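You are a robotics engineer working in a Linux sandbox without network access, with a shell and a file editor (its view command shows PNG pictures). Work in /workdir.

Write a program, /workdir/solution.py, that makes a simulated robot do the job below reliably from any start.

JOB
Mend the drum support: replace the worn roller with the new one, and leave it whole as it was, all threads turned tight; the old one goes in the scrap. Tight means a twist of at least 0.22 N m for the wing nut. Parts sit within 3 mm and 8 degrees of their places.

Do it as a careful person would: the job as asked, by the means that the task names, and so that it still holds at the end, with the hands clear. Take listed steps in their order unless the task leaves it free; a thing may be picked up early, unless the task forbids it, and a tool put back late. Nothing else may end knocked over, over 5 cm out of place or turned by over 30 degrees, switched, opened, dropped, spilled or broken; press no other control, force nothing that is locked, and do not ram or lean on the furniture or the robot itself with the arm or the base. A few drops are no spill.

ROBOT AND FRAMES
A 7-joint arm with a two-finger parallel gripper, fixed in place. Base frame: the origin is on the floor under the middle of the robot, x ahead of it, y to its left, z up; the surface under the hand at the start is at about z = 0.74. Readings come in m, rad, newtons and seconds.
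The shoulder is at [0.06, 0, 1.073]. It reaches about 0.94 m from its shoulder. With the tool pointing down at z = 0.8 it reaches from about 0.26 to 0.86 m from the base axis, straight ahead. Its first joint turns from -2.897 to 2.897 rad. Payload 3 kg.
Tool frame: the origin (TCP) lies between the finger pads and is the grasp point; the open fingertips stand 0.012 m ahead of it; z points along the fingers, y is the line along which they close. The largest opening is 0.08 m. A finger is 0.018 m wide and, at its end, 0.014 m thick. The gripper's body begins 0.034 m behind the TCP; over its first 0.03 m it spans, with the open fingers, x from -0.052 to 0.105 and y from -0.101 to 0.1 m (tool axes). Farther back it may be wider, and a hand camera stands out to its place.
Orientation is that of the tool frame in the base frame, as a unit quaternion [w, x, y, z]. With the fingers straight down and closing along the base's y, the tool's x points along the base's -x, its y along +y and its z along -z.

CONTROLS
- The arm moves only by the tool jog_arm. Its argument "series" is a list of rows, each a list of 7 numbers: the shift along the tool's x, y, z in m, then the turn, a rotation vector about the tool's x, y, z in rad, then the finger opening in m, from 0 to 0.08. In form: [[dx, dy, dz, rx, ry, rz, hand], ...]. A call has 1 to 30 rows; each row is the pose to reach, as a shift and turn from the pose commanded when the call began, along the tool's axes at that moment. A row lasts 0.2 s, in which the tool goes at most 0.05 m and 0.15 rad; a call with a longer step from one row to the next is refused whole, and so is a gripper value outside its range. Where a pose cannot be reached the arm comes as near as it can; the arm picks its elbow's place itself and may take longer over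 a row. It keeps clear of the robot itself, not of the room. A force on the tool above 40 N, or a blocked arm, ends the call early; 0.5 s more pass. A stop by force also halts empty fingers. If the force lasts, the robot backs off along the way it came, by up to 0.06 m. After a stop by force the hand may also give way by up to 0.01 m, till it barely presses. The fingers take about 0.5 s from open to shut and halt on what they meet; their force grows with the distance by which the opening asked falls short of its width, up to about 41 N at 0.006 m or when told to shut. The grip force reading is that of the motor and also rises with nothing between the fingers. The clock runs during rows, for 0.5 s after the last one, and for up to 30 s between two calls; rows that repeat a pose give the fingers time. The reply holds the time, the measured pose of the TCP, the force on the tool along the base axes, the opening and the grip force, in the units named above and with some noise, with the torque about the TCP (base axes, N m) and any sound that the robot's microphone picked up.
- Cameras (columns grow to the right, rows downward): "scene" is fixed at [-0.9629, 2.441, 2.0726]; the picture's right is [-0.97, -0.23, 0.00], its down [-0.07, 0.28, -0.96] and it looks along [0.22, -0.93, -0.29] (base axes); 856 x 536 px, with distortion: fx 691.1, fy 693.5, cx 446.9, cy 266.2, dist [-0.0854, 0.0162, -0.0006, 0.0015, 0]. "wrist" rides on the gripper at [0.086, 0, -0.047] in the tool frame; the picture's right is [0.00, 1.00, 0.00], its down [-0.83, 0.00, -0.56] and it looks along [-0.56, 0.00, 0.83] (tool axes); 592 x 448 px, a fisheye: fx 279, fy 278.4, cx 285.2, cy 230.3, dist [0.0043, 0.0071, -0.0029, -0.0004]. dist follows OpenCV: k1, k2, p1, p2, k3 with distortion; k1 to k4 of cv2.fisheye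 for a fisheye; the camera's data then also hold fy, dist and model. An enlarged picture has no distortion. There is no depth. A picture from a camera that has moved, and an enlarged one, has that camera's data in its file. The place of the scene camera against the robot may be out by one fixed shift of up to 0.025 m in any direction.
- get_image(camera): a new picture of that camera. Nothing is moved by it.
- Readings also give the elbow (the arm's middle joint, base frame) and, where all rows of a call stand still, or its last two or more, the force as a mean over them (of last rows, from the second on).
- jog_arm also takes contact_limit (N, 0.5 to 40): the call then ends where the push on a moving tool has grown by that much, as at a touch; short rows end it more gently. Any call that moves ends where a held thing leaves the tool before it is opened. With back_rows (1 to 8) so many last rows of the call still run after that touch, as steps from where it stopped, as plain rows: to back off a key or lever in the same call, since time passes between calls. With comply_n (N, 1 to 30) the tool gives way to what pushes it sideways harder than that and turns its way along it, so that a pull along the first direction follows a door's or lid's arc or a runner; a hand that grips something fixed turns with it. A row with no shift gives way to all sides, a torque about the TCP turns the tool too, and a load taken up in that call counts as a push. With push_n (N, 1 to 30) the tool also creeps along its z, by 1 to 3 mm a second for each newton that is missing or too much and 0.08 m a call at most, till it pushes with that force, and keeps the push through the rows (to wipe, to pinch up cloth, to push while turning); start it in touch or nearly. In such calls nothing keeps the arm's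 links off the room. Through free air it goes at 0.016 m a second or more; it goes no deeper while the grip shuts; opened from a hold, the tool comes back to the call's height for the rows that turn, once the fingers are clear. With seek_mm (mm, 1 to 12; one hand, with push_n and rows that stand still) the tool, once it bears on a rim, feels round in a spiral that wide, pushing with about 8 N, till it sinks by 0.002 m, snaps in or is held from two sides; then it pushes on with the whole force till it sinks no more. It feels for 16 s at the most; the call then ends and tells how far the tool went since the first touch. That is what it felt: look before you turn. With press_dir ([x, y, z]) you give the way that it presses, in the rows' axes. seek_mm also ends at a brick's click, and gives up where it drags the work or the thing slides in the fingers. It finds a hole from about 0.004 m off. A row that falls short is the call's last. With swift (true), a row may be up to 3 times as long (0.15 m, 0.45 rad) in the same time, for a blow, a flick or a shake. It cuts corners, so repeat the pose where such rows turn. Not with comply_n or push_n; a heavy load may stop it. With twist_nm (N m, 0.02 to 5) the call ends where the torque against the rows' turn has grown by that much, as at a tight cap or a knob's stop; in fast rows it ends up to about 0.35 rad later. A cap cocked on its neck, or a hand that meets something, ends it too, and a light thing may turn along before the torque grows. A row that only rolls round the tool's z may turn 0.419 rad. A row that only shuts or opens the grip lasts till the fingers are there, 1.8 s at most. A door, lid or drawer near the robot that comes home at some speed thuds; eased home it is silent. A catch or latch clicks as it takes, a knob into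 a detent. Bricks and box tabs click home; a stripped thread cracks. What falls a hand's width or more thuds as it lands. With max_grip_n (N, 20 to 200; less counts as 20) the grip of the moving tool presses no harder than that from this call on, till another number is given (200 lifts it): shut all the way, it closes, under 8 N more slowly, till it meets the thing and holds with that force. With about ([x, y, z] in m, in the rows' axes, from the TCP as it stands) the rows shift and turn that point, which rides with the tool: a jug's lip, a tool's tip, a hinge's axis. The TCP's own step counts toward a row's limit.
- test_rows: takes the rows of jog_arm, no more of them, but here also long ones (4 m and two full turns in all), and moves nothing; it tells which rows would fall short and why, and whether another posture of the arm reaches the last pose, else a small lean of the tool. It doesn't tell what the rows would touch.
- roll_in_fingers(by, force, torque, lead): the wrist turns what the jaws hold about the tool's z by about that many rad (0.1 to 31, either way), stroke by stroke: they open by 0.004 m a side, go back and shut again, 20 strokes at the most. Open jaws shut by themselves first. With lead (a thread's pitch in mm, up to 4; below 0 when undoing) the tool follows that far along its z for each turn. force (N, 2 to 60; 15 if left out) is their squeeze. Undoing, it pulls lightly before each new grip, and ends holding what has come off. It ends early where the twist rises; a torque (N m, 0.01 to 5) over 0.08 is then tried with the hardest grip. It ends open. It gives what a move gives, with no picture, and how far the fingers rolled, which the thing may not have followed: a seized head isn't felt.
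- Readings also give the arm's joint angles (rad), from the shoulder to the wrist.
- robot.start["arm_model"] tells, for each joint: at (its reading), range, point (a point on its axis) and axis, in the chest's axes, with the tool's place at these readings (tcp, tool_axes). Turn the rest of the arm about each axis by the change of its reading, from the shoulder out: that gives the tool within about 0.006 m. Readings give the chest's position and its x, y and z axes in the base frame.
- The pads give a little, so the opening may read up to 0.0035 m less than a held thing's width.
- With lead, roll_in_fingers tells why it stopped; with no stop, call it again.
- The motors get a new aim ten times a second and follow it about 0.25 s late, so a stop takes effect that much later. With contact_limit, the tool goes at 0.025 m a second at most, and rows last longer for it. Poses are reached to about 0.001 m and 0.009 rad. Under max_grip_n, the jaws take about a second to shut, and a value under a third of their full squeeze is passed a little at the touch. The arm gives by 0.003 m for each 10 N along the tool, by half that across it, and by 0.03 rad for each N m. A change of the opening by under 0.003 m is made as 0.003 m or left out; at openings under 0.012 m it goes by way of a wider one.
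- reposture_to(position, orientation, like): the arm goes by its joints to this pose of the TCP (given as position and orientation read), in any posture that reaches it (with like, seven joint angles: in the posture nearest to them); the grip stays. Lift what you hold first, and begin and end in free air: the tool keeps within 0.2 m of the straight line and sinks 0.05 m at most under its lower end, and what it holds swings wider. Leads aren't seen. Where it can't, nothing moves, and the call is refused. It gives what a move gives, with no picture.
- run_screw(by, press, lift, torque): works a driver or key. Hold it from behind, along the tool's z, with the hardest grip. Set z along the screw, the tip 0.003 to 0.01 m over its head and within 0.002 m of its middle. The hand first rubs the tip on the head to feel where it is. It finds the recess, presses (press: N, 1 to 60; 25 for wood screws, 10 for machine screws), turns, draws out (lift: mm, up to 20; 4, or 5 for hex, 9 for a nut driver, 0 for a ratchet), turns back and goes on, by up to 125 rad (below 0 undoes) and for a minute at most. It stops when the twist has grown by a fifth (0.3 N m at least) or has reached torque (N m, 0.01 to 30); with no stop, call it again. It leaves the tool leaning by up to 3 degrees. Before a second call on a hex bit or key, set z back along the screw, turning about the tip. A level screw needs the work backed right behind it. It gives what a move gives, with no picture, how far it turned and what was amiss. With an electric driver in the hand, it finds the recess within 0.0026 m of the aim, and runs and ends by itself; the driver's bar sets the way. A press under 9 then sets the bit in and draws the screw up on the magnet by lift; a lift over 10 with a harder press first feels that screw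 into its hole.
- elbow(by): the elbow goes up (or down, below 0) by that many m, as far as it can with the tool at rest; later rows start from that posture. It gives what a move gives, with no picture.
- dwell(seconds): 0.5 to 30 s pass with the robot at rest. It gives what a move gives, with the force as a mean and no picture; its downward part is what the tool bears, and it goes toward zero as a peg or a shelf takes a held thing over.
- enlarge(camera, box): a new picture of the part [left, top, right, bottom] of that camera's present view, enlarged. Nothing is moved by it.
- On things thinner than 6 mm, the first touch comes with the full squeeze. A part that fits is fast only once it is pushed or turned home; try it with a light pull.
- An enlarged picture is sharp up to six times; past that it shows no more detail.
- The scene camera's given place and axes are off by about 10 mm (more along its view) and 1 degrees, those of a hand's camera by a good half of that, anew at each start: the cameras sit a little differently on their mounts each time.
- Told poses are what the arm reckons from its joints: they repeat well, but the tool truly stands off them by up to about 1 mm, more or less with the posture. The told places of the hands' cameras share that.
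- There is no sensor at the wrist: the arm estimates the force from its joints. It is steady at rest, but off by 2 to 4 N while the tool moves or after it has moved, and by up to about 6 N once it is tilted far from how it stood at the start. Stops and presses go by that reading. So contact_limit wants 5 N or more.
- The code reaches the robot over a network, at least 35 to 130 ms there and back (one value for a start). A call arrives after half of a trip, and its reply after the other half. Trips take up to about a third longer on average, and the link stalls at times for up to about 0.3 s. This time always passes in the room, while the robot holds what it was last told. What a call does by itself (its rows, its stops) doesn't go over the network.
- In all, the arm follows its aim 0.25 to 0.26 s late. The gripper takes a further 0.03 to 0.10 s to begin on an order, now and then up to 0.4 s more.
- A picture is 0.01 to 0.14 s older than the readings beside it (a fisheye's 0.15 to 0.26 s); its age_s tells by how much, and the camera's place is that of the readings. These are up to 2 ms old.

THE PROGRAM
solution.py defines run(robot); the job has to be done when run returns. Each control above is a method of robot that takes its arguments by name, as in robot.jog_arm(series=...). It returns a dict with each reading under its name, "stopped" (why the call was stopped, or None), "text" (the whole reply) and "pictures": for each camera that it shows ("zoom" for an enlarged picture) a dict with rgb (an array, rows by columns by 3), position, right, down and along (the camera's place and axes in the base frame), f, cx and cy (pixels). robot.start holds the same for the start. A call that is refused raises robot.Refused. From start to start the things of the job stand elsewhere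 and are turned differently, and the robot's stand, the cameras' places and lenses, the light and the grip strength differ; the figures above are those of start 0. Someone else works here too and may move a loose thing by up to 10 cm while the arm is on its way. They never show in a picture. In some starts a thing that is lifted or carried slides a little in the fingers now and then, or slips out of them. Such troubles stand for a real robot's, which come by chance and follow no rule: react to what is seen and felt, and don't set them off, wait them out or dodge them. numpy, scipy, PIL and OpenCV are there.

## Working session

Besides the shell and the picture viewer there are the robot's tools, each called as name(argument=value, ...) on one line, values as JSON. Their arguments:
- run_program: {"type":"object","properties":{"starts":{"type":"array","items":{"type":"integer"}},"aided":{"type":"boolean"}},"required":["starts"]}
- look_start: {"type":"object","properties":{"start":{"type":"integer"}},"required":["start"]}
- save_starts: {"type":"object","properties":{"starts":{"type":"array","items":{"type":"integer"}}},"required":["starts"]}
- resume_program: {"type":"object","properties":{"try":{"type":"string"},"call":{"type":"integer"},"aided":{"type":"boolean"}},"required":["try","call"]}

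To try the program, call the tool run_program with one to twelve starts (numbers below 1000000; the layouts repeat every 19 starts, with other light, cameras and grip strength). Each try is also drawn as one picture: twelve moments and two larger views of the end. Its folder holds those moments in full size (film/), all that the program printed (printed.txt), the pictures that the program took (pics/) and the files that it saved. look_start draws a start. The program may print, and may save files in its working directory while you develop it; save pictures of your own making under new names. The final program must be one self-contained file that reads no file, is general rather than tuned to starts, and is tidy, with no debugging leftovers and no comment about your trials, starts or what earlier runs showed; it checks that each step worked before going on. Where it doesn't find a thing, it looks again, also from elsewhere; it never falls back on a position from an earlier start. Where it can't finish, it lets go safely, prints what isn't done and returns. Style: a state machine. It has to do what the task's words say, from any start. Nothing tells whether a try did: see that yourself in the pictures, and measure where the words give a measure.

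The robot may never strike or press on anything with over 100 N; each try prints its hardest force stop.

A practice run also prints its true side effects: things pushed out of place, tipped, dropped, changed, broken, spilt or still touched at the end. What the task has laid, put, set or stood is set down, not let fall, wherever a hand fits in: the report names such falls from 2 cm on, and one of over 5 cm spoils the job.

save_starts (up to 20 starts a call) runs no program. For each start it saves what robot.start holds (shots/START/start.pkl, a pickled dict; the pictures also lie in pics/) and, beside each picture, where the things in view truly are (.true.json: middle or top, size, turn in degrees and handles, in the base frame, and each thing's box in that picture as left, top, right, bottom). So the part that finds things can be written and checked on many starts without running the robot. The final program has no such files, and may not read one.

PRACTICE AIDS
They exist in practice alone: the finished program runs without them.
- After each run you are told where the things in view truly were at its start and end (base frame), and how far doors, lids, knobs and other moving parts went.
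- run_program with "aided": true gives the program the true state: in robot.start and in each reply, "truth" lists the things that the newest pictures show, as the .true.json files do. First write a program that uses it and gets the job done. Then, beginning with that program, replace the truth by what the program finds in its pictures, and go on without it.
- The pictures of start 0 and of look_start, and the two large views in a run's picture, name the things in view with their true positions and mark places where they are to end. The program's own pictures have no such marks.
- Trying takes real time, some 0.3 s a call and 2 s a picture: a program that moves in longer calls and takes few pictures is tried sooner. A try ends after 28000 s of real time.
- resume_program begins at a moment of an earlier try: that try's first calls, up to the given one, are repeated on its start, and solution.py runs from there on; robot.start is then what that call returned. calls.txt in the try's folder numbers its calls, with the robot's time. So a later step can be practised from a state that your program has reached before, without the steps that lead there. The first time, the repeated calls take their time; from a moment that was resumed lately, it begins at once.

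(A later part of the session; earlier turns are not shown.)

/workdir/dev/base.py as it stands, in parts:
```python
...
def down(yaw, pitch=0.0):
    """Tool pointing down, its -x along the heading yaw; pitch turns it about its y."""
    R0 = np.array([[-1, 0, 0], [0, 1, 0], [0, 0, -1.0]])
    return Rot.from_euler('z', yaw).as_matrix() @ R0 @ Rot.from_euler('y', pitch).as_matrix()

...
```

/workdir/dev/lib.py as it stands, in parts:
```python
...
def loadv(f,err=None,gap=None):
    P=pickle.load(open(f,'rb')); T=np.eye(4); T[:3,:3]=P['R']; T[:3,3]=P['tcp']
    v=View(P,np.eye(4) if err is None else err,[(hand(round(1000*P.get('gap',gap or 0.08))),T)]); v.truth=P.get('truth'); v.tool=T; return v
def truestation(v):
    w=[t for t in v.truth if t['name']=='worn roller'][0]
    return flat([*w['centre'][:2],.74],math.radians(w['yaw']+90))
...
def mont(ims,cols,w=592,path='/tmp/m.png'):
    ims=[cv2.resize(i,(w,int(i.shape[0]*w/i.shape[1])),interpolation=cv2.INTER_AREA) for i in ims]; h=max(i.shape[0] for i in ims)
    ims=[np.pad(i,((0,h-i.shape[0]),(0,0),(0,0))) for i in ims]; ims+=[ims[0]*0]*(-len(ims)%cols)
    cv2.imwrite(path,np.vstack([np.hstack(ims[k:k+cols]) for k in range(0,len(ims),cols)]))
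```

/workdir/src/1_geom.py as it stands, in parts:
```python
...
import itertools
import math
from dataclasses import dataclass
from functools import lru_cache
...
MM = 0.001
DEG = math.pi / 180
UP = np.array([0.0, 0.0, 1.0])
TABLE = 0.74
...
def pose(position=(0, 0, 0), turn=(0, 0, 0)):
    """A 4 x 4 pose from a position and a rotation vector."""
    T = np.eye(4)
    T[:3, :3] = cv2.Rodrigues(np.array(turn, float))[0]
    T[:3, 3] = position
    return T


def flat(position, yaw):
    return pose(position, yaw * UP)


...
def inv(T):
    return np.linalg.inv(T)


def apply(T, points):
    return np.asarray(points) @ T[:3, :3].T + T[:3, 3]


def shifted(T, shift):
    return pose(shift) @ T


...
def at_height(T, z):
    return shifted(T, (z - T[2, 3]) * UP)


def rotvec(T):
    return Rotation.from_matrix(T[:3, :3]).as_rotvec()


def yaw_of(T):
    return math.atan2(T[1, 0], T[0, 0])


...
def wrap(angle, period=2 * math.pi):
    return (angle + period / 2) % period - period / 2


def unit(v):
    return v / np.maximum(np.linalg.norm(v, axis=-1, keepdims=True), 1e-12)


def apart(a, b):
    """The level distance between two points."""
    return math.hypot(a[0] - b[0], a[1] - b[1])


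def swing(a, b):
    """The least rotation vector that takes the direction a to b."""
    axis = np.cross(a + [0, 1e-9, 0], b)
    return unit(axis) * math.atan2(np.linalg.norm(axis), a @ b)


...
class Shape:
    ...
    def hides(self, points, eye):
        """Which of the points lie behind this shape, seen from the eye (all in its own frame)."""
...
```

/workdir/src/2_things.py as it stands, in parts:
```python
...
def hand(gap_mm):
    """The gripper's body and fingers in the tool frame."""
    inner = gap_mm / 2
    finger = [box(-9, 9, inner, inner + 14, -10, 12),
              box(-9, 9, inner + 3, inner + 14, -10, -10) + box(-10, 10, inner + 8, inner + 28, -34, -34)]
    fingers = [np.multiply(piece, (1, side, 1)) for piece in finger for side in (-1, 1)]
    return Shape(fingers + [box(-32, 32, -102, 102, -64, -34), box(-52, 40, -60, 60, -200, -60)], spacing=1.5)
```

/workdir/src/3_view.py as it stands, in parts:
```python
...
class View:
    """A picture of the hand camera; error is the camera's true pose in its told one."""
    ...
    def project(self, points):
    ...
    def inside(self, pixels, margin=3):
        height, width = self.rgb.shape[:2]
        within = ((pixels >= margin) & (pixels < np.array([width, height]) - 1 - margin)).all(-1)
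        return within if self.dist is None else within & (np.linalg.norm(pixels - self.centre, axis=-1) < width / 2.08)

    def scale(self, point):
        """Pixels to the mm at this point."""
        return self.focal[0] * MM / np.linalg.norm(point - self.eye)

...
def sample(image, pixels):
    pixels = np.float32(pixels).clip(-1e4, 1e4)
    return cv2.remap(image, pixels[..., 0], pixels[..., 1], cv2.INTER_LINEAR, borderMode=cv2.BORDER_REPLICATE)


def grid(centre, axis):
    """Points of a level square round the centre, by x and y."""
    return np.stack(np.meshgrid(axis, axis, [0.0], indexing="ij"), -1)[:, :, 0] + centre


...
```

```bash
cd /workdir; for r in 2 3 4 7 8 13; do grep -h "tight" runs/011_start$r/printed.txt | cut -c1-260; done; grep -n "push_n" -A3 runs/011_start2/calls.txt | cut -c1-220 | head -20
cat > /tmp/b.py <<'E'
exec(open('/workdir/dev/lib.py').read())
ims=[]
for run in sorted(glob.glob('runs/011_*')):
    v=loadv(run+'/02_mid.pkl'); S=truestation(v)@inv(STATIONS[0])
    P=grid(S[:3,3],np.arange(-.45,.45,.003)); px=v.project(P)
    c=sample(v.smooth,px); c=c/c.sum(2,keepdims=True); ins=v.inside(px)
    near=np.linalg.norm(P-S[:3,3],axis=2)<.3
    d=np.linalg.norm(c-np.median(c[ins&near],0),axis=2)
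    print(np.median(c[ins&near],0).round(3))
    ims+= [sample(v.rgb,px)[...,::-1],cv2.applyColorMap(np.uint8(np.clip(d/.04,0,1)*255),cv2.COLORMAP_JET)]
mont(ims,4,400)
E
python3 /tmp/b.py
```

```text
tight 12 -118.0 ([0.61, -0.03, 0.805], -132.0, 0) 0.46 -132.0; 0.66 -133.0; 0.83 -137.0; 0.78 -141.0; 0.72 -144.0; 0.79 -148.0; 
tight 12 -74.0 ([0.523, 0.481, 0.805], -95.0, 0) 0.24 -95.0; 0.57 -96.0; 0.69 -99.0; 0.64 -103.0; 0.77 -107.0; 0.87 -110.0; 
tight 12 -120.0 ([0.61, -0.13, 0.805], -129.0, 0) 0.34 -130.0; 0.52 -133.0; 0.47 -136.0; 0.61 -140.0; 0.47 -144.0; 0.61 -147.0; 
tight 12 -120.0 ([0.66, -0.03, 0.805], -133.0, 0) 0.55 -133.0; 0.59 -136.0; 0.48 -139.0; 0.5 -143.0; 0.64 -147.0; 0.71 -150.0; 
tight 12 -75.0 ([0.629, 0.446, 0.805], -86.0, 0) 0.38 -86.0; 0.5 -89.0; 0.68 -92.0; 0.51 -95.0; 0.69 -98.0; 0.76 -102.0; 
tight 12 -73.0 ([0.629, 0.516, 0.805], -82.0, 0) 0.57 -82.0; 0.51 -85.0; 0.62 -89.0; 0.78 -92.0; 0.9 -96.0; 0.9 -99.0; 
[0.329 0.348 0.324]
[0.326 0.349 0.327]
[0.332 0.347 0.321]
[0.328 0.351 0.322]
[0.342 0.347 0.311]
[0.322 0.347 0.332]
[0.328 0.35  0.323]
[0.329 0.35  0.321]
```

View /tmp/m.png

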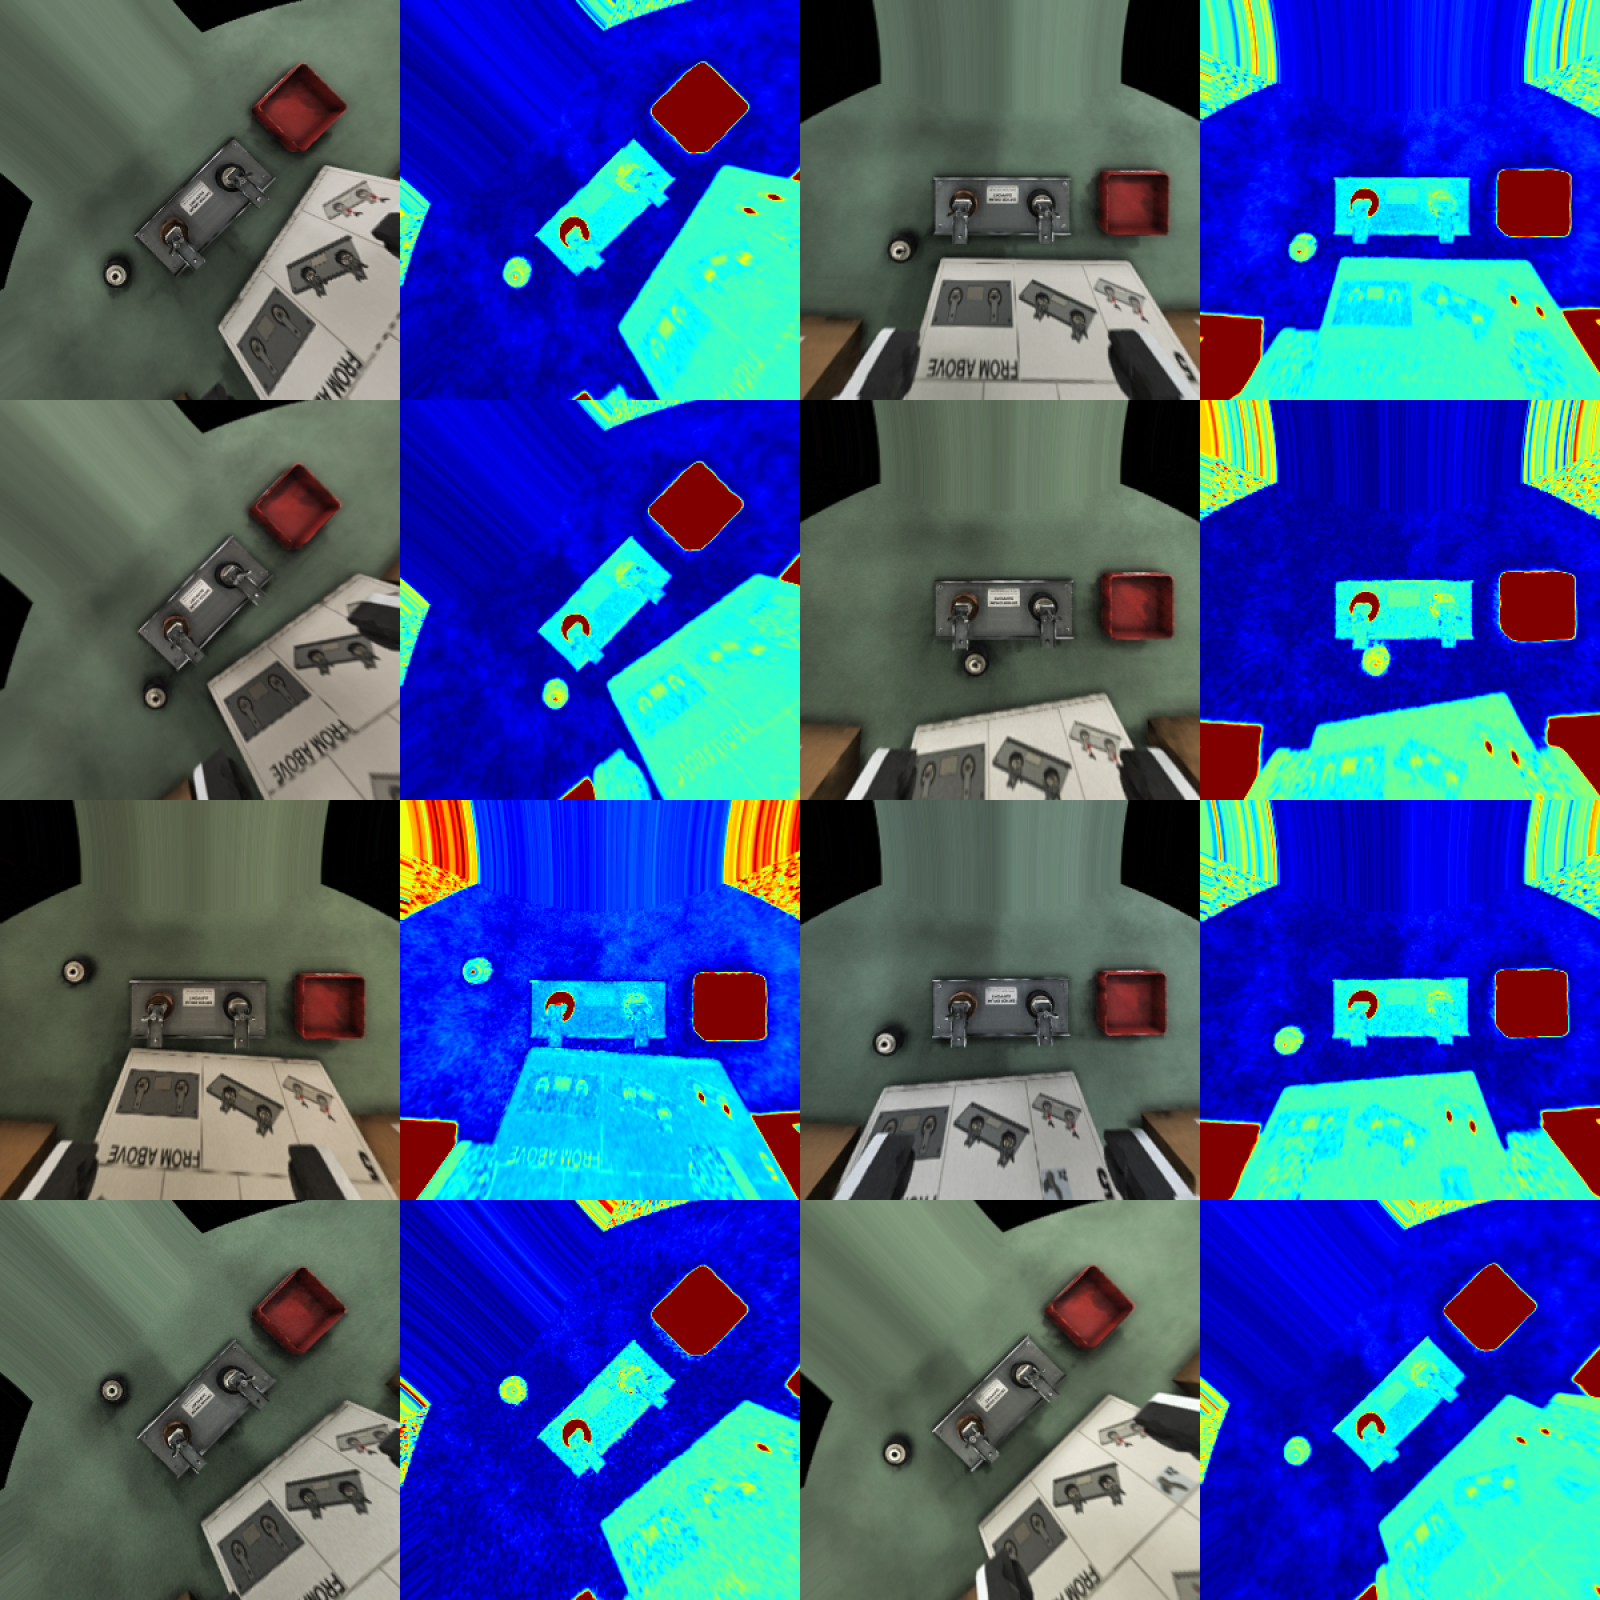

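```bash
cd /workdir; sed -i 's/^import math$/import math\nimport time/; s/^from dataclasses import dataclass$/from dataclasses import dataclass\nfrom enum import Enum, auto/' src/1_geom.py
cat > src/4_arm.py <<'E'


# ---------------------------------------------------------------- arm and camera

SHOULDER = np.array([0.06, 0.0, 1.073])
DOWN = pose(turn=(0, math.pi, 0))
FINGERTIPS = 0.012
WIDEST = 0.08
CLEAR_HEIGHT = TABLE + 0.11
STIFFNESS = 2100.0  # N/m, along the tool


class Mishap(Exception):
    """A step has gone wrong; it is tried again after a new look."""


class GiveUp(Exception):
    """The job cannot be finished."""


def bearing(point):
    return math.atan2(point[1] - SHOULDER[1], point[0] - SHOULDER[0])


def tool_pose(position, heading, pitch=0.0):
    """Fingers down, with the camera behind them on this heading; a pitch above zero raises the camera."""
    return flat(position, heading) @ DOWN @ pose(turn=(0, pitch, 0))


def lean_and_heading(tool):
    """The tool's lean from straight down, and its heading counted within the wrist's range."""
    lean = swing(-UP, tool[:3, 2])
    middle = bearing(tool[:3, 3]) + 45 * DEG
    return lean, middle + wrap(yaw_of(pose(turn=-lean) @ tool @ DOWN) - middle)


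def wrist_turn(tool):
    return lean_and_heading(tool)[1] - bearing(tool[:3, 3])


def reachable(tool):
    wrist = tool[:3, 3] - 0.21 * tool[:3, 2] - SHOULDER
    outward = tool[:2, 2] @ unit(wrist[:2])
    return (np.linalg.norm(wrist[:2]) > 0.24 and np.linalg.norm(wrist) < 0.79 and outward < 0.5
            and -108 * DEG < wrist_turn(tool) < 198 * DEG)


class Arm:
    """Moves the tool to poses in the base frame, keeping track of the pose last commanded."""

    def __init__(self, robot):
        self.robot = robot
        self.read(robot.start)
        self.aim = self.pose
        self.opening = WIDEST
        self.holding = False
        self.idle_force = self.force

    def read(self, reply):
        w, x, y, z = reply["orientation"]
        self.pose = pose(reply["position"], Rotation.from_quat([x, y, z, w]).as_rotvec())
        self.gap = reply["finger_gap"]
        self.force = np.array(reply["force"])
        self.twist = reply["wrist_torque"][2]
        self.text = reply["text"]

    @property
    def push(self):
        """How much harder the tool bears down than it did in free air."""
        return self.force[2] - self.idle_force[2]

    def jog(self, path, **options):
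        """One call through these poses; tells whether it ran without a stop."""
        rows, turn = [], np.zeros(3)
        for T in path:
            step = inv(self.aim) @ T
            before, turn = turn, rotvec(step)
            if turn @ before < -4:
                turn = turn - 2 * math.pi * unit(turn)
            rows.append([float(value) for value in (*step[:3, 3], *turn, self.opening)])
        reply = self.robot.jog_arm(series=rows, **options)
        self.read(reply)
        as_told = not (reply["stopped"] or "out of reach" in self.text or "push_n" in options)
        self.aim = path[-1] if as_told else self.pose
        if self.holding and self.gap < 0.004:
            self.holding = False
            raise Mishap("it has slipped out of the fingers")
        if reply["stopped"] and not options:
            raise Mishap("the arm has met something")
        return not reply["stopped"]

    def move(self, goal, step=0.04, turn_step=0.14, **options):
        """Straight to the goal; tells whether it got there without a stop."""
        (lean, heading), (last_lean, last_heading) = lean_and_heading(self.aim), lean_and_heading(goal)
        start, way = self.aim[:3, 3], goal[:3, 3] - self.aim[:3, 3]
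        turn = np.linalg.norm(last_lean - lean) + abs(last_heading - heading)
        count = math.ceil(max(np.linalg.norm(way) / step, turn / turn_step) - 1e-3)
        path = [pose(start + way * share, lean + (last_lean - lean) * share)
                @ tool_pose((0, 0, 0), heading + (last_heading - heading) * share)
                for share in np.linspace(0, 1, count + 1)[1:]]
        return all(self.jog(path[k:k + 24], **options) for k in range(0, count, 24))

    def travel(self, goal, height=CLEAR_HEIGHT):
        """Up, over at no less than this height, and down."""
        self.move(at_height(self.aim, max(height, self.aim[2, 3])))
        self.move(at_height(goal, max(height, goal[2, 3])))
        self.aim = self.pose if self.miss(self.aim) > 1 * MM else self.aim
        self.move(goal)

    def miss(self, goal):
        return np.linalg.norm(self.pose[:3, 3] - goal[:3, 3]) + 0.1 * np.linalg.norm(rotvec(inv(self.pose) @ goal))

    def settle(self, goal):
        """Goes to a near goal in free air and corrects what is left."""
        self.move(goal, step=0.01)
        if self.miss(goal) > 1.2 * MM:
            self.aim = self.pose
            self.move(goal, step=0.01)
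        self.idle_force = self.force

    def lower(self, goal, step=2 * MM):
        """Gently to the goal, or till the tool touches something; tells how far above it that is."""
        for _ in range(3):
            if self.move(goal, step=step, contact_limit=6) or self.push > 6:
                break
        return self.pose[2, 3] - goal[2, 3]

    def press(self, newtons, **options):
        self.jog([self.aim] * 12, push_n=newtons, **options)

    def ease(self):
        """Takes the push off whatever the tool bears on."""
        for _ in range(3):
            if self.push < 4:
                break
            self.jog([shifted(self.aim, UP * min(0.012, (self.push - 1) / STIFFNESS))])
        self.aim = self.pose

    def set_fingers(self, opening):
        self.opening, self.holding = opening, False
        self.jog([self.aim])

    def roll(self, heading, turn_step=0.4, **options):
        """Turns the upright tool on the spot; tells whether it got there without a stop."""
        return self.move(tool_pose(self.aim[:3, 3], heading), turn_step=turn_step, **options)

    def comes_up(self):
        """Whether the gripped thing follows a light pull."""
        start, height = self.aim, self.pose[2, 3]
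        self.move(shifted(start, 4 * MM * UP))
        if self.pose[2, 3] - height > 2.5 * MM:
            return True
        self.move(start)
        return False

    def mean_twist(self):
        twists = []
        for _ in range(4):
            self.jog([self.aim] * 2)
            twists.append(self.twist)
        return np.mean(twists)


class Camera:
    """The hand camera; error is its true pose in the told one, once that has been measured."""

    def __init__(self, arm):
        self.arm = arm
        self.error = np.eye(4)
        self.lens = View(arm.robot.start["pictures"]["wrist"], self.error)
        self.mount = inv(arm.pose) @ self.lens.told

    def take(self, target=None, radius=None):
        """A picture once the arm is at rest, enlarged round the target if a radius is given."""
        arm = self.arm
        time.sleep(0.5)
        if radius is None:
            reply = arm.robot.get_image(camera="wrist")
        else:
            self.lens.told, self.lens.error = arm.pose @ self.mount, self.error
            size = np.array(self.lens.rgb.shape[1::-1])
            middle = self.lens.project(target).clip(30, size - 30)
            half = max(50, radius / MM * self.lens.scale(target))
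            corners = np.array([middle - half, middle + half]).clip(0, size)
            reply = arm.robot.enlarge(camera="wrist", box=[int(c) for c in corners.ravel()])
        arm.read(reply)
        picture = reply["pictures"]["wrist" if radius is None else "zoom"]
        return View(picture, self.error, [(hand(round(arm.gap / MM)), arm.pose)])

    def look(self, target, turn, height, back, radius=None):
        """A picture from this high over the target and this far before it, as near as the arm reaches."""
        tool = tool_pose(target + height * UP, bearing(target) + turn)
        tool = shifted(tool, back * tool[:3, 0] - tool[:3, :3] @ self.mount[:3, 3])
        tool = at_height(tool, max(tool[2, 3], CLEAR_HEIGHT))
        out, way = apart(tool[:3, 3], SHOULDER), flat((0, 0, 0), bearing(tool[:3, 3]))[:3, 0]
        farthest = math.sqrt(0.78 ** 2 - (tool[2, 3] + 0.21 - SHOULDER[2]) ** 2)
        self.arm.travel(shifted(tool, way * (np.clip(out, 0.28, farthest) - out)))
        return self.take(target, radius)


class TableMap:
    """How far each place is from anything on the table but the known things; below zero within it."""

    CELL = 0.004
    HALF = 0.5

    def __init__(self, view, plate, known):
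        self.centre = plate[:3, 3]
        points = grid(self.centre, np.arange(-self.HALF, self.HALF, self.CELL))
        pixels = view.project(points)
        colour = cv2.GaussianBlur(sample(view.smooth, pixels), (0, 0), 1)
        colour /= colour.sum(2, keepdims=True)
        before_plate = (abs(apply(inv(plate), points)[..., :2] - (-0.11, 0)) < (0.05, 0.15)).all(2)
        bare = np.linalg.norm(colour - np.median(colour[before_plate], 0), axis=2) < 0.01
        covered = np.zeros(bare.size, bool)
        for shape, T in known:
            covered |= shape.hides(apply(inv(T), points.reshape(-1, 3)), apply(inv(T), view.eye))
        covered = cv2.dilate(np.uint8(covered).reshape(bare.shape), np.ones((5, 5))) > 0
        taken = cv2.morphologyEx(np.uint8(~(bare & view.inside(pixels) | covered)), cv2.MORPH_OPEN, np.ones((3, 3)))
        self.cells = self.CELL * (cv2.distanceTransform(1 - taken, cv2.DIST_L2, 5)
                                  - cv2.distanceTransform(taken, cv2.DIST_L2, 5))

    def room(self, points):
        index = np.round((points - self.centre + self.HALF) / self.CELL).astype(int).clip(0, len(self.cells) - 1)
        return self.cells[index[..., 0], index[..., 1]]
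E
```

```text
(no output)
```

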